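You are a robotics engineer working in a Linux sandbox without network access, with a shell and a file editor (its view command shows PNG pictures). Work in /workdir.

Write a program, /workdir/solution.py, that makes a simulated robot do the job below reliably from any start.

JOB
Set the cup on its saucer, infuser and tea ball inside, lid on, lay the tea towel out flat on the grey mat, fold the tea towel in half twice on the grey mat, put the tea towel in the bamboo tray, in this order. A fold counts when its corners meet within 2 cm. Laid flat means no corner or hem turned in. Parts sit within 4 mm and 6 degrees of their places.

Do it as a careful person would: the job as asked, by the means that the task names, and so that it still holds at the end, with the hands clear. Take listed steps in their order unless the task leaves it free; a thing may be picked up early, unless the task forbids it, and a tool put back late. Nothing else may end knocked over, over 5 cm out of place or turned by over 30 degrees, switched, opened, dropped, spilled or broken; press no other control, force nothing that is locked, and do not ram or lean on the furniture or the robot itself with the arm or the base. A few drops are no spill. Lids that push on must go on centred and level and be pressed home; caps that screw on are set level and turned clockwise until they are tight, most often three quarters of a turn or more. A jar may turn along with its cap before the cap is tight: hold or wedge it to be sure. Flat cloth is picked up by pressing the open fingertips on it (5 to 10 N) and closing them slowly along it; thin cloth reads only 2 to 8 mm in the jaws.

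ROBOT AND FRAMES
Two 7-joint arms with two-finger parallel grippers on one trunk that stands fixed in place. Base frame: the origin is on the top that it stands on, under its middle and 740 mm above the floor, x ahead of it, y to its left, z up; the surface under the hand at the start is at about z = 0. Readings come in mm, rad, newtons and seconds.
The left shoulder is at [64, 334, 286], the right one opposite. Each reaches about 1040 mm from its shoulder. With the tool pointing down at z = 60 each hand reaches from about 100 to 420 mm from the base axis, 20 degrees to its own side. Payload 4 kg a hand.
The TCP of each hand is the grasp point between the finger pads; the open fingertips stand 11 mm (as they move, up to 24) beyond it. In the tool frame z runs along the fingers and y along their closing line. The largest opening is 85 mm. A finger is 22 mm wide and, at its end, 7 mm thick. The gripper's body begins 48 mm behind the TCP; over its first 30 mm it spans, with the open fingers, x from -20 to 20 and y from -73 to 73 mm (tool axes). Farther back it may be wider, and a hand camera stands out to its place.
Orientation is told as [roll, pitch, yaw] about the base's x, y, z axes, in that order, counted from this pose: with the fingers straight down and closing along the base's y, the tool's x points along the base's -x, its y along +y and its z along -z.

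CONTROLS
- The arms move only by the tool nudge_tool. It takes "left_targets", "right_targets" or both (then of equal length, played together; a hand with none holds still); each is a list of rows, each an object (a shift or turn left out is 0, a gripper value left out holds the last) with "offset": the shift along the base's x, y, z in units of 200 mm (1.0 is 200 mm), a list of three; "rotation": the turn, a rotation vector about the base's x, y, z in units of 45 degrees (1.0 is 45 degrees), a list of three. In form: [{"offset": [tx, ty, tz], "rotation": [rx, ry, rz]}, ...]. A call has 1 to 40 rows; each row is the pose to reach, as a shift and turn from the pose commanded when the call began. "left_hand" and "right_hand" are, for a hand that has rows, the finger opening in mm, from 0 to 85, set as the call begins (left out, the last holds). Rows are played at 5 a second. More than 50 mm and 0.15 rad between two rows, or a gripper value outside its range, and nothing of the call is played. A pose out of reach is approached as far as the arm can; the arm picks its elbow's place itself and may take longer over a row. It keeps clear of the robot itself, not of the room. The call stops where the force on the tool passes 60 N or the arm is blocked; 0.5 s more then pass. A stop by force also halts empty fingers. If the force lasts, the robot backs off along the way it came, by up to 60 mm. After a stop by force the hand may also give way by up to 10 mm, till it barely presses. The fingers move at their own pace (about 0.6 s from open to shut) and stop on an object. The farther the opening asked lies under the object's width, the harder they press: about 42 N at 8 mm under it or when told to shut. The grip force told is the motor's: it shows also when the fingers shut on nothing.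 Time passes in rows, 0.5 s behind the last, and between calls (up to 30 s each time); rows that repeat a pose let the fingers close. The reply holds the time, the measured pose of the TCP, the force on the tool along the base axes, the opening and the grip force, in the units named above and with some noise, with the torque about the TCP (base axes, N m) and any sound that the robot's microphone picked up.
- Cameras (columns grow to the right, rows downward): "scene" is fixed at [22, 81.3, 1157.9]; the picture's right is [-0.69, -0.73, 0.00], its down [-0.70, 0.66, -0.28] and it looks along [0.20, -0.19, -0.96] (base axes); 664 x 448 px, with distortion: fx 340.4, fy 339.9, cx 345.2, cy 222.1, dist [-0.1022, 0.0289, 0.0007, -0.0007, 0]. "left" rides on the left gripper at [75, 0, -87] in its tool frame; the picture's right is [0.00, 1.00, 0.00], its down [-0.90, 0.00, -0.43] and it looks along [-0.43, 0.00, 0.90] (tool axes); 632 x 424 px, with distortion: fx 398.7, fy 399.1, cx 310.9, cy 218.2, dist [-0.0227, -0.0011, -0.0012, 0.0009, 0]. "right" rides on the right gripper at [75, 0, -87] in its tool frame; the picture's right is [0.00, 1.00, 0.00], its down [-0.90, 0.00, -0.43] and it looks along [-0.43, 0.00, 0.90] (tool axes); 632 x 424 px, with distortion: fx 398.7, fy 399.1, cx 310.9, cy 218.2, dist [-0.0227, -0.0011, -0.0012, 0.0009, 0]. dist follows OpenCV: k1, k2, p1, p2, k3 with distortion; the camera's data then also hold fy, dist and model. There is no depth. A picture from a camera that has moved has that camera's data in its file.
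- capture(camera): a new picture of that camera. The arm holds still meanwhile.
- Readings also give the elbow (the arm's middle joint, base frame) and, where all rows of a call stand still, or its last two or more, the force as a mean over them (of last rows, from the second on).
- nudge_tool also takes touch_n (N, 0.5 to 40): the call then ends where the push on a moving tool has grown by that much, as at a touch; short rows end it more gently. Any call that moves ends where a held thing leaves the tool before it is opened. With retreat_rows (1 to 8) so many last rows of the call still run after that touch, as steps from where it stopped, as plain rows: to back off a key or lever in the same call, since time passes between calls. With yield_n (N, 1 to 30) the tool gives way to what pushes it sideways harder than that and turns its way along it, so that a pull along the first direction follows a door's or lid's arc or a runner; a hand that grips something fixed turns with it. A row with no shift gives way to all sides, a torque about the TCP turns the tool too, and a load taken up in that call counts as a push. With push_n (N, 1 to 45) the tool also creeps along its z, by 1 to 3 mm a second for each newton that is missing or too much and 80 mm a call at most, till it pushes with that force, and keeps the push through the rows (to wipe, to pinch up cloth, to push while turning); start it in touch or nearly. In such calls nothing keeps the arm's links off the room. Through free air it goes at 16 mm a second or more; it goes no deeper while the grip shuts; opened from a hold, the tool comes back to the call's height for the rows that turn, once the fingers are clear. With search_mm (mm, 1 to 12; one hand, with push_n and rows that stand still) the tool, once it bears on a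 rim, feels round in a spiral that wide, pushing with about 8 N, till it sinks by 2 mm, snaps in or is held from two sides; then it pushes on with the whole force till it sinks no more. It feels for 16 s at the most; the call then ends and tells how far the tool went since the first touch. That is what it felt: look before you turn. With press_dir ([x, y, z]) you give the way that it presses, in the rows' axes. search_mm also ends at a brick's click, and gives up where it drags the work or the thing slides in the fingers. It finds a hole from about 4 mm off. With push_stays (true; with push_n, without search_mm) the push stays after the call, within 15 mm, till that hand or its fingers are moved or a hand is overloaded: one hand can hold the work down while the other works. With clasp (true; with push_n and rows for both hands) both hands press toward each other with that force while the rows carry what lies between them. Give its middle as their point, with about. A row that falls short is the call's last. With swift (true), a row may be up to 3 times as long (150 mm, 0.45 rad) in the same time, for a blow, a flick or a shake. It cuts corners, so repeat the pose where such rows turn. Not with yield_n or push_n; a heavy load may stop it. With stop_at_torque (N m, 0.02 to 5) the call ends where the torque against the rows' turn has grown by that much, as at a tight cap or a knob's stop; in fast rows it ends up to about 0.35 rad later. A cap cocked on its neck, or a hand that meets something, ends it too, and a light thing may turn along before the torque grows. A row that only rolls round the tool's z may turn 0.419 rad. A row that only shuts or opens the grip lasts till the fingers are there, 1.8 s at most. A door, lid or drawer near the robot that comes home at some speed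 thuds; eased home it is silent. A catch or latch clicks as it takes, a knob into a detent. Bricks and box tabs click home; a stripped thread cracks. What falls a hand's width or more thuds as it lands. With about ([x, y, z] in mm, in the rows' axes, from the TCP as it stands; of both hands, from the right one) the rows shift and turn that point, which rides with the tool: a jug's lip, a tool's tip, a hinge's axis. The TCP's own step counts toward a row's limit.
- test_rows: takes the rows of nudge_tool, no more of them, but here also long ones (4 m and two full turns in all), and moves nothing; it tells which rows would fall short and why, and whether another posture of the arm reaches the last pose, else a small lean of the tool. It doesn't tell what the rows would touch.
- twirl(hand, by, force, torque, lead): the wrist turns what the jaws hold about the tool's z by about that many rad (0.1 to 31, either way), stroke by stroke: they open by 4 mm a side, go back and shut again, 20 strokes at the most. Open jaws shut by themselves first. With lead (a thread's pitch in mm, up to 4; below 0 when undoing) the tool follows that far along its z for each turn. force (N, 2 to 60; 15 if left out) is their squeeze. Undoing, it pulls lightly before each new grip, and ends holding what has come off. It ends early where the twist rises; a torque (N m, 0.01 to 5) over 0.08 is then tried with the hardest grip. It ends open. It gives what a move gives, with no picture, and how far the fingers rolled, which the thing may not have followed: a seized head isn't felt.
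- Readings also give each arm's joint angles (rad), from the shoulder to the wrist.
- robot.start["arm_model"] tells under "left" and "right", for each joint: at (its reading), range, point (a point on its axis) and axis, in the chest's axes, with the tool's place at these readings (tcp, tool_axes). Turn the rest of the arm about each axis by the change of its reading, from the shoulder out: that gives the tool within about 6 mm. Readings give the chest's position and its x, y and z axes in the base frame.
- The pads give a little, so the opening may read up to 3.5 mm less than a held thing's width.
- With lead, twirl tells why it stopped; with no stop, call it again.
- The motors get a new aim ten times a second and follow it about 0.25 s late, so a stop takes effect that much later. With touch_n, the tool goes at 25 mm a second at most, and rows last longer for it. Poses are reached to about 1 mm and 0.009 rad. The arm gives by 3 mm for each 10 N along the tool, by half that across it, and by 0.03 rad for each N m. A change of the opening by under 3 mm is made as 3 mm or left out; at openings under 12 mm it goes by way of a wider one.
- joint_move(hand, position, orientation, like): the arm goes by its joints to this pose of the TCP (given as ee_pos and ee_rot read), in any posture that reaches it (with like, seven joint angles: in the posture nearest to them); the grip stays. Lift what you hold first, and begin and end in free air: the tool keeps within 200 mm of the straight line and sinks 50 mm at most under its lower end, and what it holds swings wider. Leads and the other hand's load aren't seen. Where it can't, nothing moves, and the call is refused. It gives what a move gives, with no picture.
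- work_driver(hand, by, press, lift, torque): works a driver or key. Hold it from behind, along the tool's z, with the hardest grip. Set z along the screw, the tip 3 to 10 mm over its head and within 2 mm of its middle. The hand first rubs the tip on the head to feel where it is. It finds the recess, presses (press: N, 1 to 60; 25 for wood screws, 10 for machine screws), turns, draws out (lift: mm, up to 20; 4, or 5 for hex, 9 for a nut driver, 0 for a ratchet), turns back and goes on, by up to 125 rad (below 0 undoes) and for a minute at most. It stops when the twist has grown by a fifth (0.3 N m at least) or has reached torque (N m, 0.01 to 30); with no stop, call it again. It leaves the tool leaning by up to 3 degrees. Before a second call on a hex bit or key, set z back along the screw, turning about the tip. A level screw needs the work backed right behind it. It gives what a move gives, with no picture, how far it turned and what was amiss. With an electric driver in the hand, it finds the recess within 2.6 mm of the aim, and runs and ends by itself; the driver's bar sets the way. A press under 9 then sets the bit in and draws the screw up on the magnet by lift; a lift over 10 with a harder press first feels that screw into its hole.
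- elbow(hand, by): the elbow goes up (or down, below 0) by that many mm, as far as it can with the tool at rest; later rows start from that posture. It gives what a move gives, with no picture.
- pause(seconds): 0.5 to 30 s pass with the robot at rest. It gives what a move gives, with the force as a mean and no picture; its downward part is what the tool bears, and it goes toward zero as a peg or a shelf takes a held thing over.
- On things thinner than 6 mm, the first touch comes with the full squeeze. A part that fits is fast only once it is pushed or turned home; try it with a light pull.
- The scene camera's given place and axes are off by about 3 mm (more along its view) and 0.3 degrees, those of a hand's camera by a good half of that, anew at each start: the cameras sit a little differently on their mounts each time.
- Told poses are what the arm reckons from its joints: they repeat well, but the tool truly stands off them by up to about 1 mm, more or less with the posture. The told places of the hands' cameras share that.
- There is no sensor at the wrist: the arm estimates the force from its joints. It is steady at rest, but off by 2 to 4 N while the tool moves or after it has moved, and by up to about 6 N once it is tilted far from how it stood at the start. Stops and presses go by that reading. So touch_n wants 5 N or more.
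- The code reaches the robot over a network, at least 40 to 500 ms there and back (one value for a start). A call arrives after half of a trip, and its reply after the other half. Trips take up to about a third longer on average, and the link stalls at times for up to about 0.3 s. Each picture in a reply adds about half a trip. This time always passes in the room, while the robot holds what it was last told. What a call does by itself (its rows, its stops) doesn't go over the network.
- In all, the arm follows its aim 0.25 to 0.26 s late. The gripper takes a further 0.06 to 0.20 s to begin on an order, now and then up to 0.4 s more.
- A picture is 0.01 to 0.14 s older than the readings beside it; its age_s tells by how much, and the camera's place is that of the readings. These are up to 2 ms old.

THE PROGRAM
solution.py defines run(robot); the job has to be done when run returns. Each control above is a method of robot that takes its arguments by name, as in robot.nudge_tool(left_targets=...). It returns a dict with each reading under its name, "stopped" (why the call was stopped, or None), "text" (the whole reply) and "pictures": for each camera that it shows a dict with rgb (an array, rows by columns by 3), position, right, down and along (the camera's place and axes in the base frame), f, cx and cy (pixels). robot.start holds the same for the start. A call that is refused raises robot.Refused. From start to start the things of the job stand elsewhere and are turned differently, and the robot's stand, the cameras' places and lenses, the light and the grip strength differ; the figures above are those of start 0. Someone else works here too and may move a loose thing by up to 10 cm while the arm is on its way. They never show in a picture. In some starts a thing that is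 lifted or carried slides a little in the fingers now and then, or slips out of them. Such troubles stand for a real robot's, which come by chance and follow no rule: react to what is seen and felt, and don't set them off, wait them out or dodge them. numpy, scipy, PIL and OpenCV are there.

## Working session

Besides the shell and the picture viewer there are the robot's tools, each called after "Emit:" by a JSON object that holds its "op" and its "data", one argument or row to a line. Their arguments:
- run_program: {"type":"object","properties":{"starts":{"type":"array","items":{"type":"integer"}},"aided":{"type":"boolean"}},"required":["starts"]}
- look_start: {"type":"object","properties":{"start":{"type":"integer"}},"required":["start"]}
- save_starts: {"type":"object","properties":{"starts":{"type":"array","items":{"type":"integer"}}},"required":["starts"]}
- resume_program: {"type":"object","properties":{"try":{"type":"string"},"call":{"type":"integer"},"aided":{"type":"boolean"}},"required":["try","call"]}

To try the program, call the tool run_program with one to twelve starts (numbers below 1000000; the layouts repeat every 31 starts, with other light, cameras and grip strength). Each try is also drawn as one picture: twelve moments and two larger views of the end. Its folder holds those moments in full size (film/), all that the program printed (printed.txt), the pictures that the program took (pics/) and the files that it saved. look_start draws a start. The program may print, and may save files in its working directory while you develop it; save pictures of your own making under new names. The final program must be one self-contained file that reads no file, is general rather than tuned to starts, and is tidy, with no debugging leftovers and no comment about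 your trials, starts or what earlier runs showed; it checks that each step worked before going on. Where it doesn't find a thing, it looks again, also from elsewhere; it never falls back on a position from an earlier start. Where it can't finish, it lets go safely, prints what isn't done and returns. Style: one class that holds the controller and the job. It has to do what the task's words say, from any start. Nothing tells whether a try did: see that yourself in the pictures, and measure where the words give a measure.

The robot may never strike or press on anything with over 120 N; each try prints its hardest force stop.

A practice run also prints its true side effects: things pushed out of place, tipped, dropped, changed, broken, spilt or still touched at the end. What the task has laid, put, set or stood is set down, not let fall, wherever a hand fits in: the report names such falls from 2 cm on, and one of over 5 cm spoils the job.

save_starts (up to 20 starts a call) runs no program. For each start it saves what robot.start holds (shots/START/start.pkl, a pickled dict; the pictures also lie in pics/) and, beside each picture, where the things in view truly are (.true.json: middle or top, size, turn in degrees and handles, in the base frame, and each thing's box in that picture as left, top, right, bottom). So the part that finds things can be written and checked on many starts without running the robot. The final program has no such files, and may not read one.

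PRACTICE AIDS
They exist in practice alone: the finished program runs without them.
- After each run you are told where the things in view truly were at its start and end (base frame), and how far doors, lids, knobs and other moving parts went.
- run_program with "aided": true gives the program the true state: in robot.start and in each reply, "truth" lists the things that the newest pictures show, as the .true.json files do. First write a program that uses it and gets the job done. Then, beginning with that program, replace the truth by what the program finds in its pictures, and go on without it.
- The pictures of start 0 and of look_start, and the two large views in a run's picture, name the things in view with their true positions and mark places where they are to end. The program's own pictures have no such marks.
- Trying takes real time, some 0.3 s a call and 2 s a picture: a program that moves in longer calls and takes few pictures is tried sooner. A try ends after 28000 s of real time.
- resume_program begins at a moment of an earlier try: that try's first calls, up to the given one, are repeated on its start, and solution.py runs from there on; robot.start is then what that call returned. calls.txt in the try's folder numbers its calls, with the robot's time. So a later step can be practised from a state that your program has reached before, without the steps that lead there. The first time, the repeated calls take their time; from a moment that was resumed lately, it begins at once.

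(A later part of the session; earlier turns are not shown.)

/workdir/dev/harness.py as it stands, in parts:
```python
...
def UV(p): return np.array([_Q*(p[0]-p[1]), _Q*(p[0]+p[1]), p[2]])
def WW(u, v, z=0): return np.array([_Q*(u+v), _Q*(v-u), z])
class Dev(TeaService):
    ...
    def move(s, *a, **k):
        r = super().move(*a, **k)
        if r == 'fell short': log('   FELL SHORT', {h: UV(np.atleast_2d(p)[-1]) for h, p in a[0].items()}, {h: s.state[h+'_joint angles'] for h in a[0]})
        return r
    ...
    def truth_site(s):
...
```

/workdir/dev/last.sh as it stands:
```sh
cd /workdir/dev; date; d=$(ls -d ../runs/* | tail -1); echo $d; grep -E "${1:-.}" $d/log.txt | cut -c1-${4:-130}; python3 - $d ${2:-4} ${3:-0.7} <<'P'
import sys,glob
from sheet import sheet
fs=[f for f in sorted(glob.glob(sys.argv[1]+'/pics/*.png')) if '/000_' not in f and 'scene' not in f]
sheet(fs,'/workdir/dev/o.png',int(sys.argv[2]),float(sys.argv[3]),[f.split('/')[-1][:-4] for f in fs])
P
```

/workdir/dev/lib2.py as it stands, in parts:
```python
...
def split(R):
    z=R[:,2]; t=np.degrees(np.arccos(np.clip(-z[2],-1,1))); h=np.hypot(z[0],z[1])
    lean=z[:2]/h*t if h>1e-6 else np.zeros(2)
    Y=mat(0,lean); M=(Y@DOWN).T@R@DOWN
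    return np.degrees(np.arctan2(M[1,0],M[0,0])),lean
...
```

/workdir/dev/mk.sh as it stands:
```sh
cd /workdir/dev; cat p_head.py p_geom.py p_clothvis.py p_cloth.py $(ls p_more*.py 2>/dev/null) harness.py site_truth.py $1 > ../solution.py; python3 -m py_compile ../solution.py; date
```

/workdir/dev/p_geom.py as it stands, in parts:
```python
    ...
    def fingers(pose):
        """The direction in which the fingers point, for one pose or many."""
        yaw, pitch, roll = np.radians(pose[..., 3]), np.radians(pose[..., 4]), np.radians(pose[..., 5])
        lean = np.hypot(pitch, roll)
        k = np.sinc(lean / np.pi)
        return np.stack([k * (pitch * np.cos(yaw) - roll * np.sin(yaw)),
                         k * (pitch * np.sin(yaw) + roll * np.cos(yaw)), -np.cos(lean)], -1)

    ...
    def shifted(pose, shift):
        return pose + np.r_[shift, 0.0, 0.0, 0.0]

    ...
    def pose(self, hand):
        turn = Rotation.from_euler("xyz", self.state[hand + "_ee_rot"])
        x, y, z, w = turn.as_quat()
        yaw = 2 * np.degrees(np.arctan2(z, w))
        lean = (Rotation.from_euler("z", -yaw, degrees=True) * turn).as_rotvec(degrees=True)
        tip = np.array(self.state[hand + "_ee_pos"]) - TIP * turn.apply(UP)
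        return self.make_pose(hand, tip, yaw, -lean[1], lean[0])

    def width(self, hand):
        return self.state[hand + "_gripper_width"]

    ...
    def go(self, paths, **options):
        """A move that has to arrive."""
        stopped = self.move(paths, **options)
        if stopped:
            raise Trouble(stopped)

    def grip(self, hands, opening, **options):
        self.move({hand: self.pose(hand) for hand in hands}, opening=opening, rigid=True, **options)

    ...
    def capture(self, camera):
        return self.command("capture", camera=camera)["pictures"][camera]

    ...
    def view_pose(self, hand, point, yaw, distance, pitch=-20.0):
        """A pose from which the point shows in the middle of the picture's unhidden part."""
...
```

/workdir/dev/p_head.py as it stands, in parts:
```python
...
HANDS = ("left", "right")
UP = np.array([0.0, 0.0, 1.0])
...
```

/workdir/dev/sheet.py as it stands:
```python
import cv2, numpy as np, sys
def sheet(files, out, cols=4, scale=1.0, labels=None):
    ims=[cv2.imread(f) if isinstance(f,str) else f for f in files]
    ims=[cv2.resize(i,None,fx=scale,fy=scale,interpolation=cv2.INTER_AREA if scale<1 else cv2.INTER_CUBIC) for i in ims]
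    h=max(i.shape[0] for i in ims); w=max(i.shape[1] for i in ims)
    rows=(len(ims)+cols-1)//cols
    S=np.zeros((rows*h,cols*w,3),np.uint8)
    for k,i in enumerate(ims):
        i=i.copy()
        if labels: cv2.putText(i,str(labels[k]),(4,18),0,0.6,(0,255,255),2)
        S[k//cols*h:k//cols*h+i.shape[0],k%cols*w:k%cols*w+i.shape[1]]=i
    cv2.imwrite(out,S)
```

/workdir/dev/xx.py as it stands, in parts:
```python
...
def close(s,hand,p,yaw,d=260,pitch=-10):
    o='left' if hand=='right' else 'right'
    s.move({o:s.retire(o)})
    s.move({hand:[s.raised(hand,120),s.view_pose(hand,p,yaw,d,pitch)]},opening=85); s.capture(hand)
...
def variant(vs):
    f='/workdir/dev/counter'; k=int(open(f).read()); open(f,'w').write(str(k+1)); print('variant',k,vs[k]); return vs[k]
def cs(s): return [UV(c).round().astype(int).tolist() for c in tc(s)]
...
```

Emit:
{"op": "resume_program", "data": {
  "try": "011_start1",
  "call": 55,
  "aided": true
}}

```text
start 1: the program ran to its end; ended at 185 s after 18 calls; force stops 0; side effects: none; picture: runs/035_start1/film.png
truly, at the start (base frame, mm): wooden saucer middle [117.0, -133.0, 8.0], turned -60.0 degrees; tall tea cup middle [160.0, 39.0, 39.0], turned 42.0 degrees; tea infuser middle [99.0, 108.0, 29.0], turned 42.0 degrees; tea ball middle [170.0, 171.0, 16.0], turned 42.0 degrees; tea cup lid middle [231.0, 103.0, 19.0], turned 42.0 degrees; tea towel middle [531.0, -667.0, 18.0], its own corners [[549.0, -780.0, 1.0], [497.0, -696.0, 3.0], [507.0, -511.0, 1.0], [498.0, -713.0, 6.0]], 20% lying open; grey mat top [300.0, -223.0, 0.0], turned 135.0 degrees; towel basket top [629.0, -344.0, 4.0], turned 134.0 degrees; bamboo tray middle [629.0, -344.0, 14.0], turned 134.0 degrees
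truly, at the end (base frame, mm): wooden saucer middle [117.0, -133.0, 8.0], turned -60.0 degrees; tall tea cup middle [160.0, 39.0, 39.0], turned 42.0 degrees; tea infuser middle [99.0, 108.0, 29.0], turned 42.0 degrees; tea ball middle [170.0, 171.0, 16.0], turned 42.0 degrees; tea cup lid middle [231.0, 103.0, 19.0], turned 42.0 degrees; tea towel middle [358.0, -212.0, 3.0], its own corners [[196.0, -288.0, 32.0], [203.0, -300.0, 1.0], [426.0, -33.0, 3.0], [446.0, -49.0, 5.0]], 52% lying open; grey mat top [300.0, -223.0, 0.0], turned 135.0 degrees; towel basket top [629.0, -344.0, 4.0], turned 134.0 degrees; black tray middle [164.0, 103.0, 7.0], turned 132.0 degrees; bamboo tray middle [629.0, -344.0, 14.0], turned 134.0 degrees
variant 2 (8, 48)
2.9 11.2 [[260, -74, 12], [519, -76, 5], [530, 279, 4], [269, 281, 1]]
[[342, -65, 32], [356, -69, 1], [325, 278, 3], [350, 281, 5]]
```

Emit:
{"op": "resume_program", "data": {
  "try": "011_start1",
  "call": 55,
  "aided": true
}}

```text
start 1: the program ran to its end; ended at 183 s after 18 calls; force stops 0; side effects: none; picture: runs/036_start1/film.png
truly, at the start (base frame, mm): wooden saucer middle [117.0, -133.0, 8.0], turned -60.0 degrees; tall tea cup middle [160.0, 39.0, 39.0], turned 42.0 degrees; tea infuser middle [99.0, 108.0, 29.0], turned 42.0 degrees; tea ball middle [170.0, 171.0, 16.0], turned 42.0 degrees; tea cup lid middle [231.0, 103.0, 19.0], turned 42.0 degrees; tea towel middle [531.0, -667.0, 18.0], its own corners [[549.0, -780.0, 1.0], [497.0, -696.0, 3.0], [507.0, -511.0, 1.0], [498.0, -713.0, 6.0]], 20% lying open; grey mat top [300.0, -223.0, 0.0], turned 135.0 degrees; towel basket top [629.0, -344.0, 4.0], turned 134.0 degrees; bamboo tray middle [629.0, -344.0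, 14.0], turned 134.0 degrees
truly, at the end (base frame, mm): wooden saucer middle [117.0, -133.0, 8.0], turned -60.0 degrees; tall tea cup middle [160.0, 39.0, 39.0], turned 42.0 degrees; tea infuser middle [99.0, 108.0, 29.0], turned 42.0 degrees; tea ball middle [170.0, 171.0, 16.0], turned 42.0 degrees; tea cup lid middle [231.0, 103.0, 19.0], turned 42.0 degrees; tea towel middle [355.0, -212.0, 3.0], its own corners [[188.0, -294.0, 19.0], [182.0, -294.0, 8.0], [420.0, -34.0, 3.0], [440.0, -47.0, 5.0]], 50% lying open; grey mat top [300.0, -223.0, 0.0], turned 135.0 degrees; towel basket top [629.0, -344.0, 4.0], turned 134.0 degrees; black tray middle [164.0, 103.0, 7.0], turned 132.0 degrees; bamboo tray middle [629.0, -344.0, 14.0], turned 134.0 degrees
variant 3 (12, 38)
2.4 2.9 [[264, -78, 9], [506, -77, 4], [526, 276, 4], [267, 279, 1]]
[[341, -75, 19], [337, -79, 8], [321, 273, 3], [344, 278, 5]]
```

```bash
cd /workdir/dev; echo 0 > counter
cat > x3.py <<'E'
def experiment(s):
    s.truth_site(); U,V=s.across,s.along
    W,push,inset,dv,w=variant([(40,8,15,0,5),(44,8,4,-6,5),(36,8,10,0,5),(40,8,15,0,7),(40,20,15,0,5)])
    L=s.pose('left'); L[:3]=WW(343+inset,103.5+dv,2.3)
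    s.go({'left':s.shifted(L,7*UP)},opening=W)
    s.move({'left':s.shifted(L,-10*UP)},step=5,rigid=True,touch_n=6)
    s.grip(['left'],w,hold=1,push_n=push); print(s.width('left'),s.pose('left')[2].round(1),cs(s))
    s.move({h:s.pose(h)*[1,1,0,1,1,1]+[0,0,200,0,0,0] for h in HANDS},hold=2); print(s.width('left'),s.width('right'),s.pose('left')[2].round(),cs(s))
E
cat xlib.py x3.py > xx.py; bash mk.sh xx.py
```

```text
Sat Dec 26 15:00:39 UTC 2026
```

Emit:
{"op": "resume_program", "data": {
  "try": "019_start1",
  "call": 77,
  "aided": true
}}

```text
start 1: the program ran to its end; ended at 204 s after 6 calls; force stops 0; side effects: blue towel is still touched; picture: runs/037_start1/film.png
truly, at the start (base frame, mm): wooden saucer middle [117.0, -133.0, 8.0], turned -60.0 degrees; tall tea cup middle [160.0, 39.0, 39.0], turned 42.0 degrees; tea infuser middle [99.0, 108.0, 29.0], turned 42.0 degrees; tea ball middle [170.0, 171.0, 16.0], turned 42.0 degrees; tea cup lid middle [231.0, 103.0, 19.0], turned 42.0 degrees; tea towel middle [531.0, -667.0, 18.0], its own corners [[549.0, -780.0, 1.0], [497.0, -696.0, 3.0], [507.0, -511.0, 1.0], [498.0, -713.0, 6.0]], 20% lying open; grey mat top [300.0, -223.0, 0.0], turned 135.0 degrees; towel basket top [629.0, -344.0, 4.0], turned 134.0 degrees; bamboo tray middle [629.0, -344.0, 14.0], turned 134.0 degrees
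truly, at the end (base frame, mm): wooden saucer middle [117.0, -133.0, 8.0], turned -60.0 degrees; tall tea cup middle [160.0, 39.0, 39.0], turned 42.0 degrees; tea ball middle [170.0, 171.0, 16.0], turned 42.0 degrees; tea cup lid middle [231.0, 103.0, 19.0], turned 42.0 degrees; tea towel middle [384.0, -239.0, 88.0], its own corners [[344.0, -219.0, 1.0], [352.0, -232.0, 1.0], [402.0, -198.0, 1.0], [400.0, -188.0, 1.0]], 9% lying open; grey mat top [300.0, -223.0, 0.0], turned 135.0 degrees; towel basket top [629.0, -344.0, 4.0], turned 134.0 degrees; bamboo tray middle [629.0, -344.0, 14.0], turned 134.0 degrees; black tray middle [164.0, 103.0, 7.0], turned 132.0 degrees
variant 0 (40, 8, 15, 0, 5)
5.1 4.7 [[337, -57, 19], [349, -64, 9], [349, 269, 1], [342, 262, 5]]
4.0 3.2 178.0 [[398, 88, 1], [413, 85, 1], [424, 144, 1], [416, 150, 1]]
```

Emit:
{"op": "resume_program", "data": {
  "try": "019_start1",
  "call": 77,
  "aided": true
}}

```text
start 1: the program ran to its end; ended at 206 s after 6 calls; force stops 0; side effects: blue towel is still touched; picture: runs/038_start1/film.png
truly, at the start (base frame, mm): wooden saucer middle [117.0, -133.0, 8.0], turned -60.0 degrees; tall tea cup middle [160.0, 39.0, 39.0], turned 42.0 degrees; tea infuser middle [99.0, 108.0, 29.0], turned 42.0 degrees; tea ball middle [170.0, 171.0, 16.0], turned 42.0 degrees; tea cup lid middle [231.0, 103.0, 19.0], turned 42.0 degrees; tea towel middle [531.0, -667.0, 18.0], its own corners [[549.0, -780.0, 1.0], [497.0, -696.0, 3.0], [507.0, -511.0, 1.0], [498.0, -713.0, 6.0]], 20% lying open; grey mat top [300.0, -223.0, 0.0], turned 135.0 degrees; towel basket top [629.0, -344.0, 4.0], turned 134.0 degrees; bamboo tray middle [629.0, -344.0, 14.0], turned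 134.0 degrees
truly, at the end (base frame, mm): wooden saucer middle [117.0, -133.0, 8.0], turned -60.0 degrees; tall tea cup middle [160.0, 39.0, 39.0], turned 42.0 degrees; tea ball middle [170.0, 171.0, 16.0], turned 42.0 degrees; tea cup lid middle [231.0, 103.0, 19.0], turned 42.0 degrees; tea towel middle [383.0, -239.0, 70.0], its own corners [[325.0, -239.0, 9.0], [331.0, -236.0, 3.0], [407.0, -173.0, 1.0], [400.0, -166.0, 2.0]], 11% lying open; grey mat top [300.0, -223.0, 0.0], turned 135.0 degrees; towel basket top [629.0, -344.0, 4.0], turned 134.0 degrees; bamboo tray middle [629.0, -344.0, 14.0], turned 134.0 degrees; black tray middle [164.0, 103.0, 7.0], turned 132.0 degrees
variant 1 (44, 8, 4, -6, 5)
4.0 4.3 [[335, -58, 17], [338, -54, 8], [344, 265, 1], [337, 258, 5]]
6.1 3.2 157.0 [[399, 61, 9], [401, 67, 3], [410, 165, 1], [400, 165, 2]]
```

Emit:
{"op": "resume_program", "data": {
  "try": "019_start1",
  "call": 77,
  "aided": true
}}

```text
start 1: the program ran to its end; ended at 204 s after 6 calls; force stops 0; side effects: blue towel is still touched; picture: runs/039_start1/film.png
truly, at the start (base frame, mm): wooden saucer middle [117.0, -133.0, 8.0], turned -60.0 degrees; tall tea cup middle [160.0, 39.0, 39.0], turned 42.0 degrees; tea infuser middle [99.0, 108.0, 29.0], turned 42.0 degrees; tea ball middle [170.0, 171.0, 16.0], turned 42.0 degrees; tea cup lid middle [231.0, 103.0, 19.0], turned 42.0 degrees; tea towel middle [531.0, -667.0, 18.0], its own corners [[549.0, -780.0, 1.0], [497.0, -696.0, 3.0], [507.0, -511.0, 1.0], [498.0, -713.0, 6.0]], 20% lying open; grey mat top [300.0, -223.0, 0.0], turned 135.0 degrees; towel basket top [629.0, -344.0, 4.0], turned 134.0 degrees; bamboo tray middle [629.0, -344.0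, 14.0], turned 134.0 degrees
truly, at the end (base frame, mm): wooden saucer middle [117.0, -133.0, 8.0], turned -60.0 degrees; tall tea cup middle [160.0, 39.0, 39.0], turned 42.0 degrees; tea ball middle [170.0, 171.0, 16.0], turned 42.0 degrees; tea cup lid middle [231.0, 103.0, 19.0], turned 42.0 degrees; tea towel middle [382.0, -240.0, 62.0], its own corners [[296.0, -242.0, 15.0], [302.0, -256.0, 4.0], [387.0, -179.0, 1.0], [369.0, -176.0, 2.0]], 14% lying open; grey mat top [300.0, -223.0, 0.0], turned 135.0 degrees; towel basket top [629.0, -344.0, 4.0], turned 134.0 degrees; bamboo tray middle [629.0, -344.0, 14.0], turned 134.0 degrees; black tray middle [164.0, 103.0, 7.0], turned 132.0 degrees
variant 2 (36, 8, 10, 0, 5)
6.1 4.6 [[339, -59, 18], [349, -66, 8], [356, 275, 1], [343, 264, 5]]
4.8 3.2 149.0 [[380, 38, 15], [395, 33, 4], [400, 146, 1], [385, 136, 2]]
```

Emit:
{"op": "resume_program", "data": {
  "try": "019_start1",
  "call": 77,
  "aided": true
}}

```text
start 1: the program ran to its end; ended at 206 s after 6 calls; force stops 0; side effects: blue towel is still touched; picture: runs/040_start1/film.png
truly, at the start (base frame, mm): wooden saucer middle [117.0, -133.0, 8.0], turned -60.0 degrees; tall tea cup middle [160.0, 39.0, 39.0], turned 42.0 degrees; tea infuser middle [99.0, 108.0, 29.0], turned 42.0 degrees; tea ball middle [170.0, 171.0, 16.0], turned 42.0 degrees; tea cup lid middle [231.0, 103.0, 19.0], turned 42.0 degrees; tea towel middle [531.0, -667.0, 18.0], its own corners [[549.0, -780.0, 1.0], [497.0, -696.0, 3.0], [507.0, -511.0, 1.0], [498.0, -713.0, 6.0]], 20% lying open; grey mat top [300.0, -223.0, 0.0], turned 135.0 degrees; towel basket top [629.0, -344.0, 4.0], turned 134.0 degrees; bamboo tray middle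 [629.0, -344.0, 14.0], turned 134.0 degrees
truly, at the end (base frame, mm): wooden saucer middle [117.0, -133.0, 8.0], turned -60.0 degrees; tea ball middle [170.0, 171.0, 16.0], turned 42.0 degrees; tea cup lid middle [231.0, 103.0, 19.0], turned 42.0 degrees; tea towel middle [384.0, -235.0, 47.0], its own corners [[284.0, -246.0, 19.0], [285.0, -259.0, 9.0], [399.0, -145.0, 1.0], [389.0, -146.0, 5.0]], 21% lying open; grey mat top [300.0, -223.0, 0.0], turned 135.0 degrees; towel basket top [629.0, -344.0, 4.0], turned 134.0 degrees; bamboo tray middle [629.0, -344.0, 14.0], turned 134.0 degrees; black tray middle [164.0, 103.0, 7.0], turned 132.0 degrees
variant 3 (40, 8, 15, 0, 7)
6.1 4.6 [[338, -57, 20], [349, -64, 9], [348, 269, 1], [342, 262, 5]]
6.4 3.2 128.0 [[375, 27, 19], [385, 18, 9], [385, 180, 1], [378, 172, 5]]
```

Emit:
{"op": "resume_program", "data": {
  "try": "019_start1",
  "call": 77,
  "aided": true
}}

```text
start 1: the program ran to its end; ended at 206 s after 6 calls; force stops 0; side effects: blue towel is still touched; picture: runs/041_start1/film.png
truly, at the start (base frame, mm): wooden saucer middle [117.0, -133.0, 8.0], turned -60.0 degrees; tall tea cup middle [160.0, 39.0, 39.0], turned 42.0 degrees; tea infuser middle [99.0, 108.0, 29.0], turned 42.0 degrees; tea ball middle [170.0, 171.0, 16.0], turned 42.0 degrees; tea cup lid middle [231.0, 103.0, 19.0], turned 42.0 degrees; tea towel middle [531.0, -667.0, 18.0], its own corners [[549.0, -780.0, 1.0], [497.0, -696.0, 3.0], [507.0, -511.0, 1.0], [498.0, -713.0, 6.0]], 20% lying open; grey mat top [300.0, -223.0, 0.0], turned 135.0 degrees; towel basket top [629.0, -344.0, 4.0], turned 134.0 degrees; bamboo tray middle [629.0, -344.0, 14.0], turned 134.0 degrees
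truly, at the end (base frame, mm): wooden saucer middle [117.0, -133.0, 8.0], turned -60.0 degrees; tall tea cup middle [160.0, 39.0, 39.0], turned 42.0 degrees; tea ball middle [170.0, 171.0, 16.0], turned 42.0 degrees; tea cup lid middle [231.0, 103.0, 19.0], turned 42.0 degrees; tea towel middle [368.0, -223.0, 112.0], its own corners [[311.0, -186.0, 24.0], [339.0, -193.0, 12.0], [347.0, -185.0, 14.0], [343.0, -169.0, 24.0]], 6% lying open; grey mat top [300.0, -223.0, 0.0], turned 135.0 degrees; towel basket top [629.0, -344.0, 4.0], turned 134.0 degrees; bamboo tray middle [629.0, -344.0, 14.0], turned 134.0 degrees; black tray middle [164.0, 103.0, 7.0], turned 132.0 degrees
variant 4 (40, 20, 15, 0, 5)
3.5 4.7 [[334, -54, 20], [339, -56, 7], [344, 261, 1], [337, 250, 5]]
4.0 3.2 186.0 [[351, 87, 25], [377, 103, 12], [375, 114, 14], [362, 122, 24]]
```

```bash
cd /workdir/dev; echo 0 > counter
cat > x3.py <<'E'
def experiment(s):
    s.truth_site(); U,V=s.across,s.along
    lift,=variant([(8,),(60,)])
    R=s.pose('right')
    for d,z in ((0,lift),(-20 if lift>20 else 25,lift*1.3),(55,8)):
        s.move({'right':s.shifted(R,d*U+z*UP)},step=15); print(d,z,cs(s)); s.capture('left')
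E
cat xlib.py x3.py > xx.py; bash mk.sh xx.py
```

```text
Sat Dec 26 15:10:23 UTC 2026
```

Emit:
{"op": "resume_program", "data": {
  "try": "019_start1",
  "call": 77,
  "aided": true
}}

```text
start 1: the program ran to its end; ended at 204 s after 9 calls; force stops 0; side effects: blue towel is still touched; picture: runs/042_start1/film.png
truly, at the start (base frame, mm): wooden saucer middle [117.0, -133.0, 8.0], turned -60.0 degrees; tall tea cup middle [160.0, 39.0, 39.0], turned 42.0 degrees; tea infuser middle [99.0, 108.0, 29.0], turned 42.0 degrees; tea ball middle [170.0, 171.0, 16.0], turned 42.0 degrees; tea cup lid middle [231.0, 103.0, 19.0], turned 42.0 degrees; tea towel middle [531.0, -667.0, 18.0], its own corners [[549.0, -780.0, 1.0], [497.0, -696.0, 3.0], [507.0, -511.0, 1.0], [498.0, -713.0, 6.0]], 20% lying open; grey mat top [300.0, -223.0, 0.0], turned 135.0 degrees; towel basket top [629.0, -344.0, 4.0], turned 134.0 degrees; bamboo tray middle [629.0, -344.0, 14.0], turned 134.0 degrees
truly, at the end (base frame, mm): wooden saucer middle [117.0, -133.0, 8.0], turned -60.0 degrees; tea ball middle [170.0, 171.0, 16.0], turned 42.0 degrees; tea cup lid middle [231.0, 103.0, 19.0], turned 42.0 degrees; tea towel middle [390.0, -245.0, 5.0], its own corners [[231.0, -288.0, 16.0], [235.0, -287.0, 9.0], [441.0, -91.0, 1.0], [435.0, -90.0, 5.0]], 45% lying open; grey mat top [300.0, -223.0, 0.0], turned 135.0 degrees; towel basket top [629.0, -344.0, 4.0], turned 134.0 degrees; bamboo tray middle [629.0, -344.0, 14.0], turned 134.0 degrees; black tray middle [164.0, 103.0, 7.0], turned 132.0 degrees
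variant 0 (8,)
0 8 [[351, -74, 16], [353, -69, 8], [361, 279, 1], [356, 277, 5]]
25 10.4 [[354, -57, 16], [356, -52, 9], [363, 264, 1], [358, 262, 5]]
55 8 [[367, -40, 16], [369, -37, 9], [376, 247, 1], [371, 244, 5]]
```

Emit:
{"op": "resume_program", "data": {
  "try": "019_start1",
  "call": 77,
  "aided": true
}}

```text
start 1: the program ran to its end; ended at 205 s after 9 calls; force stops 0; side effects: blue towel is still touched; picture: runs/043_start1/film.png
truly, at the start (base frame, mm): wooden saucer middle [117.0, -133.0, 8.0], turned -60.0 degrees; tall tea cup middle [160.0, 39.0, 39.0], turned 42.0 degrees; tea infuser middle [99.0, 108.0, 29.0], turned 42.0 degrees; tea ball middle [170.0, 171.0, 16.0], turned 42.0 degrees; tea cup lid middle [231.0, 103.0, 19.0], turned 42.0 degrees; tea towel middle [531.0, -667.0, 18.0], its own corners [[549.0, -780.0, 1.0], [497.0, -696.0, 3.0], [507.0, -511.0, 1.0], [498.0, -713.0, 6.0]], 20% lying open; grey mat top [300.0, -223.0, 0.0], turned 135.0 degrees; towel basket top [629.0, -344.0, 4.0], turned 134.0 degrees; bamboo tray middle [629.0, -344.0, 14.0], turned 134.0 degrees
truly, at the end (base frame, mm): wooden saucer middle [117.0, -133.0, 8.0], turned -60.0 degrees; tea ball middle [170.0, 171.0, 16.0], turned 42.0 degrees; tea cup lid middle [231.0, 103.0, 19.0], turned 42.0 degrees; tea towel middle [388.0, -244.0, 6.0], its own corners [[233.0, -280.0, 16.0], [237.0, -278.0, 9.0], [429.0, -94.0, 1.0], [423.0, -94.0, 5.0]], 43% lying open; grey mat top [300.0, -223.0, 0.0], turned 135.0 degrees; towel basket top [629.0, -344.0, 4.0], turned 134.0 degrees; bamboo tray middle [629.0, -344.0, 14.0], turned 134.0 degrees; black tray middle [164.0, 103.0, 7.0], turned 132.0 degrees
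variant 1 (60,)
0 60 [[360, -57, 17], [361, -52, 9], [368, 260, 1], [363, 258, 5]]
-20 78.0 [[366, -52, 17], [367, -47, 9], [375, 254, 1], [370, 252, 5]]
55 8 [[363, -33, 16], [364, -29, 9], [370, 237, 1], [366, 233, 5]]
```

```bash
bash /workdir/dev/last.sh 'XX' 3 0.7 120
```

```text
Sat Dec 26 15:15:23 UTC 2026
../runs/043_start1
```

View /workdir/dev/o.png

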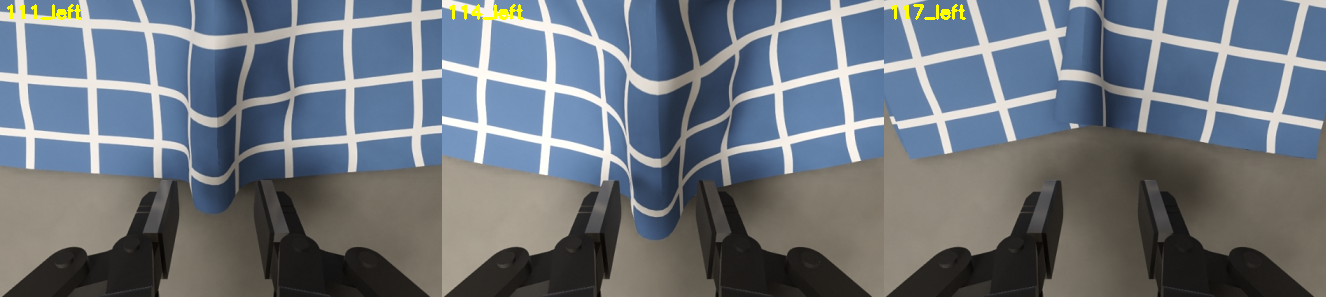

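```bash
cd /workdir/dev; echo 0 > counter
cat > x3.py <<'E'
def experiment(s):
    s.truth_site(); U,V=s.across,s.along
    lift,d,z,W,dv=variant([(70,5,7,44,0),(70,5,7,44,-6),(55,15,7,44,5),(90,0,12,44,0)])
    R=s.pose('right'); L=s.pose('left')
    s.move({'right':s.shifted(R,d*U+lift*UP)},step=20,opening=None); print(cs(s)); s.capture('left')
    L[:3]=WW(UV(R)[0]+d-112,103+dv,z)
    s.move({'left':[s.shifted(L,55*UP),L]},opening=W); s.grip(['left'],0,hold=1); print(s.width('left'),cs(s)); s.capture('left')
    s.holding=set(HANDS)
    L=s.pose('left'); R=s.pose('right'); R[:3]=L[:3]+119*U
    s.move({'left':L*[1,1,0,1,1,1]+[0,0,200,0,0,0],'right':R*[1,1,0,1,1,1]+[0,0,200-10,0,0,0]},hold=2); print(s.width('left'),s.width('right'),s.pose('left')[2].round(),cs(s))
E
cat xlib.py x3.py > xx.py; bash mk.sh xx.py
```

```text
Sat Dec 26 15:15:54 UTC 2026
```

Emit:
{"op": "resume_program", "data": {
  "try": "019_start1",
  "call": 77,
  "aided": true
}}

```text
start 1: the program ran to its end; ended at 207 s after 9 calls; force stops 0; side effects: blue towel is still touched; picture: runs/044_start1/film.png
truly, at the start (base frame, mm): wooden saucer middle [117.0, -133.0, 8.0], turned -60.0 degrees; tall tea cup middle [160.0, 39.0, 39.0], turned 42.0 degrees; tea infuser middle [99.0, 108.0, 29.0], turned 42.0 degrees; tea ball middle [170.0, 171.0, 16.0], turned 42.0 degrees; tea cup lid middle [231.0, 103.0, 19.0], turned 42.0 degrees; tea towel middle [531.0, -667.0, 18.0], its own corners [[549.0, -780.0, 1.0], [497.0, -696.0, 3.0], [507.0, -511.0, 1.0], [498.0, -713.0, 6.0]], 20% lying open; grey mat top [300.0, -223.0, 0.0], turned 135.0 degrees; towel basket top [629.0, -344.0, 4.0], turned 134.0 degrees; bamboo tray middle [629.0, -344.0, 14.0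], turned 134.0 degrees
truly, at the end (base frame, mm): wooden saucer middle [117.0, -133.0, 8.0], turned -60.0 degrees; tea ball middle [170.0, 171.0, 16.0], turned 42.0 degrees; tea cup lid middle [231.0, 103.0, 19.0], turned 42.0 degrees; tea towel middle [360.0, -212.0, 142.0], its own corners [[302.0, -167.0, 78.0], [311.0, -184.0, 71.0], [312.0, -180.0, 71.0], [317.0, -169.0, 79.0]], 10% lying open; grey mat top [300.0, -223.0, 0.0], turned 135.0 degrees; towel basket top [629.0, -344.0, 4.0], turned 134.0 degrees; bamboo tray middle [629.0, -344.0, 14.0], turned 134.0 degrees; black tray middle [164.0, 103.0, 7.0], turned 132.0 degrees
variant 0 (70, 5, 7, 44, 0)
[[362, -48, 17], [364, -43, 9], [371, 251, 1], [366, 249, 5]]
4.5 [[354, -29, 16], [358, -27, 7], [364, 233, 1], [359, 228, 5]]
4.5 3.2 199.0 [[331, 93, 78], [350, 88, 71], [348, 92, 71], [343, 103, 79]]
```

Emit:
{"op": "resume_program", "data": {
  "try": "019_start1",
  "call": 77,
  "aided": true
}}

```text
start 1: the program ran to its end; ended at 207 s after 9 calls; force stops 0; side effects: blue towel is still touched; picture: runs/045_start1/film.png
truly, at the start (base frame, mm): wooden saucer middle [117.0, -133.0, 8.0], turned -60.0 degrees; tall tea cup middle [160.0, 39.0, 39.0], turned 42.0 degrees; tea infuser middle [99.0, 108.0, 29.0], turned 42.0 degrees; tea ball middle [170.0, 171.0, 16.0], turned 42.0 degrees; tea cup lid middle [231.0, 103.0, 19.0], turned 42.0 degrees; tea towel middle [531.0, -667.0, 18.0], its own corners [[549.0, -780.0, 1.0], [497.0, -696.0, 3.0], [507.0, -511.0, 1.0], [498.0, -713.0, 6.0]], 20% lying open; grey mat top [300.0, -223.0, 0.0], turned 135.0 degrees; towel basket top [629.0, -344.0, 4.0], turned 134.0 degrees; bamboo tray middle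 [629.0, -344.0, 14.0], turned 134.0 degrees
truly, at the end (base frame, mm): wooden saucer middle [117.0, -133.0, 8.0], turned -60.0 degrees; tall tea cup middle [160.0, 39.0, 39.0], turned 42.0 degrees; tea ball middle [170.0, 171.0, 16.0], turned 42.0 degrees; tea cup lid middle [231.0, 103.0, 19.0], turned 42.0 degrees; tea towel middle [353.0, -216.0, 141.0], its own corners [[292.0, -199.0, 75.0], [295.0, -192.0, 75.0], [291.0, -178.0, 76.0], [287.0, -176.0, 86.0]], 11% lying open; grey mat top [300.0, -223.0, 0.0], turned 135.0 degrees; towel basket top [629.0, -344.0, 4.0], turned 134.0 degrees; bamboo tray middle [629.0, -344.0, 14.0], turned 134.0 degrees; black tray middle [164.0, 103.0, 7.0], turned 132.0 degrees
variant 1 (70, 5, 7, 44, -6)
[[362, -48, 17], [364, -43, 9], [371, 251, 1], [366, 249, 5]]
4.5 [[358, -35, 16], [361, -33, 7], [362, 228, 1], [356, 223, 5]]
4.5 3.2 199.0 [[346, 65, 75], [344, 72, 75], [331, 79, 77], [327, 78, 87]]
```

Emit:
{"op": "resume_program", "data": {
  "try": "019_start1",
  "call": 77,
  "aided": true
}}

```text
start 1: the program ran to its end; ended at 207 s after 9 calls; force stops 0; side effects: blue towel is still touched; picture: runs/046_start1/film.png
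truly, at the start (base frame, mm): wooden saucer middle [117.0, -133.0, 8.0], turned -60.0 degrees; tall tea cup middle [160.0, 39.0, 39.0], turned 42.0 degrees; tea infuser middle [99.0, 108.0, 29.0], turned 42.0 degrees; tea ball middle [170.0, 171.0, 16.0], turned 42.0 degrees; tea cup lid middle [231.0, 103.0, 19.0], turned 42.0 degrees; tea towel middle [531.0, -667.0, 18.0], its own corners [[549.0, -780.0, 1.0], [497.0, -696.0, 3.0], [507.0, -511.0, 1.0], [498.0, -713.0, 6.0]], 20% lying open; grey mat top [300.0, -223.0, 0.0], turned 135.0 degrees; towel basket top [629.0, -344.0, 4.0], turned 134.0 degrees; bamboo tray middle [629.0, -344.0, 14.0], turned 134.0 degrees
truly, at the end (base frame, mm): wooden saucer middle [117.0, -133.0, 8.0], turned -60.0 degrees; tea ball middle [170.0, 171.0, 16.0], turned 42.0 degrees; tea cup lid middle [231.0, 103.0, 19.0], turned 42.0 degrees; tea towel middle [381.0, -230.0, 118.0], its own corners [[296.0, -165.0, 72.0], [374.0, -224.0, 1.0], [383.0, -216.0, 1.0], [335.0, -137.0, 74.0]], 9% lying open; grey mat top [300.0, -223.0, 0.0], turned 135.0 degrees; towel basket top [629.0, -344.0, 4.0], turned 134.0 degrees; bamboo tray middle [629.0, -344.0, 14.0], turned 134.0 degrees; black tray middle [164.0, 103.0, 7.0], turned 132.0 degrees
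variant 2 (55, 15, 7, 44, 5)
[[361, -51, 17], [362, -47, 9], [367, 255, 1], [362, 252, 5]]
10.4 [[354, -34, 17], [357, -32, 8], [367, 250, 1], [361, 245, 5]]
2.4 3.2 201.0 [[326, 91, 72], [423, 106, 1], [424, 118, 1], [337, 148, 75]]
```

Emit:
{"op": "resume_program", "data": {
  "try": "019_start1",
  "call": 77,
  "aided": true
}}

```text
start 1: the program ran to its end; ended at 208 s after 9 calls; force stops 0; side effects: blue towel is still touched; picture: runs/047_start1/film.png
truly, at the start (base frame, mm): wooden saucer middle [117.0, -133.0, 8.0], turned -60.0 degrees; tall tea cup middle [160.0, 39.0, 39.0], turned 42.0 degrees; tea infuser middle [99.0, 108.0, 29.0], turned 42.0 degrees; tea ball middle [170.0, 171.0, 16.0], turned 42.0 degrees; tea cup lid middle [231.0, 103.0, 19.0], turned 42.0 degrees; tea towel middle [531.0, -667.0, 18.0], its own corners [[549.0, -780.0, 1.0], [497.0, -696.0, 3.0], [507.0, -511.0, 1.0], [498.0, -713.0, 6.0]], 20% lying open; grey mat top [300.0, -223.0, 0.0], turned 135.0 degrees; towel basket top [629.0, -344.0, 4.0], turned 134.0 degrees; bamboo tray middle [629.0, -344.0, 14.0], turned 134.0 degrees
truly, at the end (base frame, mm): wooden saucer middle [117.0, -133.0, 8.0], turned -60.0 degrees; tea ball middle [170.0, 171.0, 16.0], turned 42.0 degrees; tea cup lid middle [231.0, 103.0, 19.0], turned 42.0 degrees; tea towel middle [358.0, -212.0, 150.0], its own corners [[325.0, -166.0, 85.0], [334.0, -181.0, 80.0], [338.0, -197.0, 75.0], [344.0, -184.0, 84.0]], 11% lying open; grey mat top [300.0, -223.0, 0.0], turned 135.0 degrees; towel basket top [629.0, -344.0, 4.0], turned 134.0 degrees; bamboo tray middle [629.0, -344.0, 14.0], turned 134.0 degrees; black tray middle [164.0, 103.0, 7.0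], turned 132.0 degrees
variant 3 (90, 0, 12, 44, 0)
[[367, -36, 17], [368, -31, 9], [377, 238, 1], [371, 235, 5]]
4.5 [[359, -12, 14], [361, -9, 7], [368, 218, 1], [363, 216, 5]]
4.5 3.2 199.0 [[347, 111, 84], [366, 107, 80], [380, 98, 75], [373, 112, 83]]
```

```bash
cd /workdir/dev; echo 0 > counter
cat > x3.py <<'E'
def experiment(s):
    s.truth_site(); U,V=s.across,s.along
    lift,z,W,lean,bite=variant([(85,24,50,35,20),(85,30,50,0,12)])
    R=s.pose('right'); L=s.pose('left')
    s.move({'right':s.shifted(R,lift*UP)},step=20); print(cs(s)); s.capture('left')
    L[:3]=WW(UV(R)[0]-108,103,z)
    s.move({'left':[s.shifted(L,55*UP),L]},opening=W); s.grip(['left'],0,hold=1); print(s.width('left'),cs(s)); s.capture('left')
    s.holding=set(HANDS)
    def at(v,z,k=0,ln=0):
        o={}
        for h,q,u,b in (('left',L,358,bite),('right',R,474,0)):
            o[h]=np.r_[WW(u,v-k*b,z-(1-k)*b),q[3],q[4],ln]
        return o
    def path(*st): return {h:[x[h] for x in st] for h in HANDS}
    s.move(path(at(103,186),at(15,181)),step=30,hold=4); print(s.width('left'),s.width('right'),cs(s))
    s.move(path(at(35,164),at(85,139,.2),at(216,20,1,lean),at(231,11 if lean else 7,1,lean)),step=25); print(cs(s))
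    s.grip(HANDS,18 if lean else 30)
    s.holding=set(); s.move({h:s.shifted(s.pose(h),-60*s.fingers(s.pose(h))) for h in HANDS})
    close(s,'right',WW(420,170),135,300); print(cs(s),s.things['tea towel']['top_z'])
    s.move({'right':s.view_pose('right',WW(400,200),225,220,15)}); s.capture('right')
E
cat xlib.py x3.py > xx.py; bash mk.sh xx.py
```

```text
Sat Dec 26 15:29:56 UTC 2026
```

Emit:
{"op": "resume_program", "data": {
  "try": "019_start1",
  "call": 77,
  "aided": true
}}

```text
start 1: the program ran to its end; ended at 226 s after 19 calls; force stops 0; side effects: none; picture: runs/048_start1/film.png
truly, at the start (base frame, mm): wooden saucer middle [117.0, -133.0, 8.0], turned -60.0 degrees; tall tea cup middle [160.0, 39.0, 39.0], turned 42.0 degrees; tea infuser middle [99.0, 108.0, 29.0], turned 42.0 degrees; tea ball middle [170.0, 171.0, 16.0], turned 42.0 degrees; tea cup lid middle [231.0, 103.0, 19.0], turned 42.0 degrees; tea towel middle [531.0, -667.0, 18.0], its own corners [[549.0, -780.0, 1.0], [497.0, -696.0, 3.0], [507.0, -511.0, 1.0], [498.0, -713.0, 6.0]], 20% lying open; grey mat top [300.0, -223.0, 0.0], turned 135.0 degrees; towel basket top [629.0, -344.0, 4.0], turned 134.0 degrees; bamboo tray middle [629.0, -344.0, 14.0], turned 134.0 degrees
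truly, at the end (base frame, mm): wooden saucer middle [117.0, -133.0, 8.0], turned -60.0 degrees; tall tea cup middle [160.0, 39.0, 39.0], turned 42.0 degrees; tea infuser middle [99.0, 108.0, 29.0], turned 42.0 degrees; tea ball middle [170.0, 171.0, 16.0], turned 42.0 degrees; tea cup lid middle [231.0, 103.0, 19.0], turned 42.0 degrees; tea towel middle [402.0, -173.0, 8.0], its own corners [[287.0, -180.0, 20.0], [328.0, -173.0, 1.0], [347.0, -166.0, 1.0], [347.0, -144.0, 1.0]], 25% lying open; grey mat top [300.0, -223.0, 0.0], turned 135.0 degrees; towel basket top [629.0, -344.0, 4.0], turned 134.0 degrees; bamboo tray middle [629.0, -344.0, 14.0], turned 134.0 degrees; black tray middle [164.0, 103.0, 7.0], turned 132.0 degrees
variant 0 (85, 24, 50, 35, 20)
[[366, -40, 17], [367, -35, 9], [374, 243, 1], [369, 240, 5]]
4.5 [[362, -28, 16], [364, -23, 8], [371, 233, 1], [366, 230, 5]]
4.5 3.2 [[339, 8, 31], [344, 38, 33], [347, 49, 31], [332, 43, 41]]
[[329, 80, 23], [354, 111, 1], [363, 128, 1], [349, 145, 1]]
[[330, 76, 20], [354, 110, 1], [363, 128, 1], [347, 144, 1]] 21.0
```

Emit:
{"op": "resume_program", "data": {
  "try": "019_start1",
  "call": 77,
  "aided": true
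}}

```text
start 1: the program ran to its end; ended at 225 s after 19 calls; force stops 0; side effects: none; picture: runs/049_start1/film.png
truly, at the start (base frame, mm): wooden saucer middle [117.0, -133.0, 8.0], turned -60.0 degrees; tall tea cup middle [160.0, 39.0, 39.0], turned 42.0 degrees; tea infuser middle [99.0, 108.0, 29.0], turned 42.0 degrees; tea ball middle [170.0, 171.0, 16.0], turned 42.0 degrees; tea cup lid middle [231.0, 103.0, 19.0], turned 42.0 degrees; tea towel middle [531.0, -667.0, 18.0], its own corners [[549.0, -780.0, 1.0], [497.0, -696.0, 3.0], [507.0, -511.0, 1.0], [498.0, -713.0, 6.0]], 20% lying open; grey mat top [300.0, -223.0, 0.0], turned 135.0 degrees; towel basket top [629.0, -344.0, 4.0], turned 134.0 degrees; bamboo tray middle [629.0, -344.0, 14.0], turned 134.0 degrees
truly, at the end (base frame, mm): wooden saucer middle [117.0, -133.0, 8.0], turned -60.0 degrees; tall tea cup middle [160.0, 39.0, 39.0], turned 42.0 degrees; tea infuser middle [99.0, 108.0, 29.0], turned 42.0 degrees; tea ball middle [170.0, 171.0, 16.0], turned 42.0 degrees; tea cup lid middle [231.0, 103.0, 19.0], turned 42.0 degrees; tea towel middle [400.0, -163.0, 8.0], its own corners [[286.0, -169.0, 17.0], [290.0, -171.0, 9.0], [294.0, -160.0, 4.0], [302.0, -137.0, 1.0]], 27% lying open; grey mat top [300.0, -223.0, 0.0], turned 135.0 degrees; towel basket top [629.0, -344.0, 4.0], turned 134.0 degrees; bamboo tray middle [629.0, -344.0, 14.0], turned 134.0 degrees; black tray middle [164.0, 103.0, 7.0], turned 132.0 degrees
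variant 1 (85, 30, 50, 0, 12)
[[366, -39, 17], [367, -35, 9], [375, 243, 1], [370, 240, 5]]
4.5 [[362, -28, 16], [364, -25, 8], [370, 231, 1], [366, 230, 5]]
4.5 3.2 [[343, -5, 32], [339, 9, 32], [331, 13, 34], [326, 11, 44]]
[[325, 99, 37], [336, 95, 23], [319, 103, 5], [310, 124, 1]]
[[322, 83, 17], [326, 84, 9], [321, 95, 4], [310, 117, 1]] 24.0
```

```bash
cd /workdir/dev; python3 - <<'P'
import glob
from sheet import sheet
fs=[f for d in ('048','049') for f in sorted(glob.glob(f'../runs/{d}_*/pics/*.png')) if '/000_' not in f and 'scene' not in f]
sheet(fs,'/workdir/dev/o.png',4,.65,[f.split('/')[-1][:-4] for f in fs])
P
```

```text
(no output)
```

View /workdir/dev/o.png

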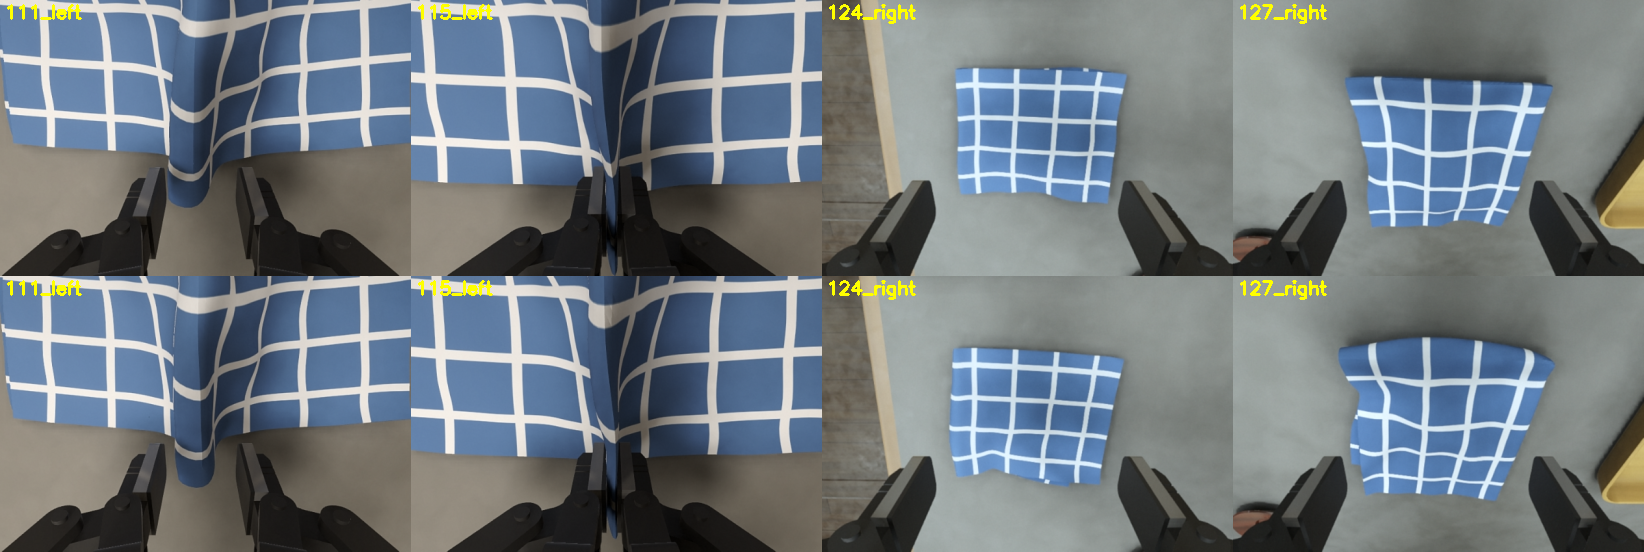

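```bash
cd /workdir/dev; python3 - <<'P'
import pickle,numpy as np
T=pickle.load(open('truths.pkl','rb'))
Q=.5**.5
uv=lambda p:(round(Q*(p[0]-p[1])),round(Q*(p[0]+p[1])))
for k in range(31):
    t={x['name']:x for x in T[k]}
    c=np.mean([t[n]['centre'] for n in('tall tea cup','tea ball')],0)
    print(k,'tray',uv(t['bamboo tray']['centre']),t['bamboo tray']['yaw'],'mat',uv(t['grey mat']['top']),'black',uv(c),t['tall tea cup']['yaw'],'saucer',uv(t['wooden saucer']['centre']),'towel',uv(t['tea towel']['centre']),t['tea towel']['lies_open'])
P
```

```text
0 tray (728, 202) 135.0 mat (371, 55) black (88, 192) 46.0 saucer (173, -4) towel (817, -57) 0.25
1 tray (688, 202) 134.0 mat (370, 54) black (42, 191) 42.0 saucer (177, -11) towel (847, -96) 0.2
2 tray (665, 207) 136.0 mat (370, 54) black (72, 196) 53.0 saucer (170, -44) towel (810, -95) 0.17
3 tray (702, 200) 137.0 mat (370, 54) black (84, 202) 46.0 saucer (157, 3) towel (808, -98) 0.26
4 tray (662, 204) 136.0 mat (370, 54) black (85, 188) 44.0 saucer (169, -32) towel (776, -52) 0.21
5 tray (689, 192) 133.0 mat (370, 54) black (50, 205) 46.0 saucer (180, 11) towel (790, -118) 0.32
6 tray (680, 206) 133.0 mat (370, 54) black (60, 196) 49.0 saucer (136, -41) towel (834, -93) 0.18
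7 tray (660, 197) 138.0 mat (370, 54) black (84, 214) 48.0 saucer (146, -43) towel (788, -81) 0.19
8 tray (687, 202) 136.0 mat (371, 55) black (56, 182) 37.0 saucer (162, -13) towel (791, -49) 0.21
9 tray (646, 197) 131.0 mat (371, 55) black (62, 177) 46.0 saucer (143, -27) towel (808, -84) 0.21
10 tray (678, 200) 136.0 mat (371, 55) black (70, 204) 59.0 saucer (147, -21) towel (875, -53) 0.21
11 tray (708, 197) 133.0 mat (370, 54) black (55, 198) 34.0 saucer (151, -12) towel (823, -93) 0.22
12 tray (680, 190) 135.0 mat (370, 54) black (72, 208) 42.0 saucer (162, 8) towel (788, -65) 0.25
13 tray (680, 190) 135.0 mat (370, 54) black (75, 182) 41.0 saucer (153, -42) towel (834, -104) 0.2
14 tray (680, 190) 135.0 mat (370, 54) black (48, 198) 45.0 saucer (161, -42) towel (817, -87) 0.24
15 tray (705, 203) 137.0 mat (371, 55) black (68, 193) 44.0 saucer (161, 2) towel (740, -61) 0.19
16 tray (678, 200) 135.0 mat (371, 55) black (78, 211) 54.0 saucer (121, 12) towel (851, -78) 0.26
17 tray (666, 199) 134.0 mat (370, 54) black (77, 204) 55.0 saucer (113, 11) towel (844, -57) 0.2
18 tray (694, 198) 136.0 mat (370, 54) black (69, 195) 46.0 saucer (148, -41) towel (747, -69) 0.28
19 tray (680, 190) 135.0 mat (370, 54) black (54, 212) 43.0 saucer (163, 4) towel (780, -107) 0.27
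20 tray (675, 200) 131.0 mat (370, 54) black (76, 203) 52.0 saucer (154, -41) towel (742, -72) 0.19
21 tray (725, 192) 133.0 mat (370, 54) black (34, 198) 44.0 saucer (161, -4) towel (764, -68) 0.24
22 tray (683, 198) 137.0 mat (370, 54) black (69, 200) 56.0 saucer (153, -15) towel (792, -100) 0.27
23 tray (711, 194) 138.0 mat (370, 54) black (40, 195) 34.0 saucer (148, -40) towel (802, -76) 0.18
24 tray (617, 254) 133.0 mat (320, 105) black (30, 229) 44.0 saucer (120, 40) towel (752, -31) 0.19
25 tray (676, 204) 136.0 mat (371, 55) black (76, 200) 40.0 saucer (120, 11) towel (764, -80) 0.27
26 tray (689, 203) 132.0 mat (370, 54) black (52, 191) 55.0 saucer (165, -44) towel (831, -50) 0.22
27 tray (650, 196) 132.0 mat (371, 55) black (62, 197) 40.0 saucer (148, -30) towel (802, -55) 0.23
28 tray (680, 190) 135.0 mat (371, 55) black (48, 205) 54.0 saucer (166, -39) towel (817, -49) 0.25
29 tray (663, 197) 135.0 mat (371, 55) black (64, 205) 56.0 saucer (165, 0) towel (849, -71) 0.26
30 tray (630, 190) 135.0 mat (320, 55) black (16, 207) 31.0 saucer (148, -47) towel (804, -59) 0.28
```

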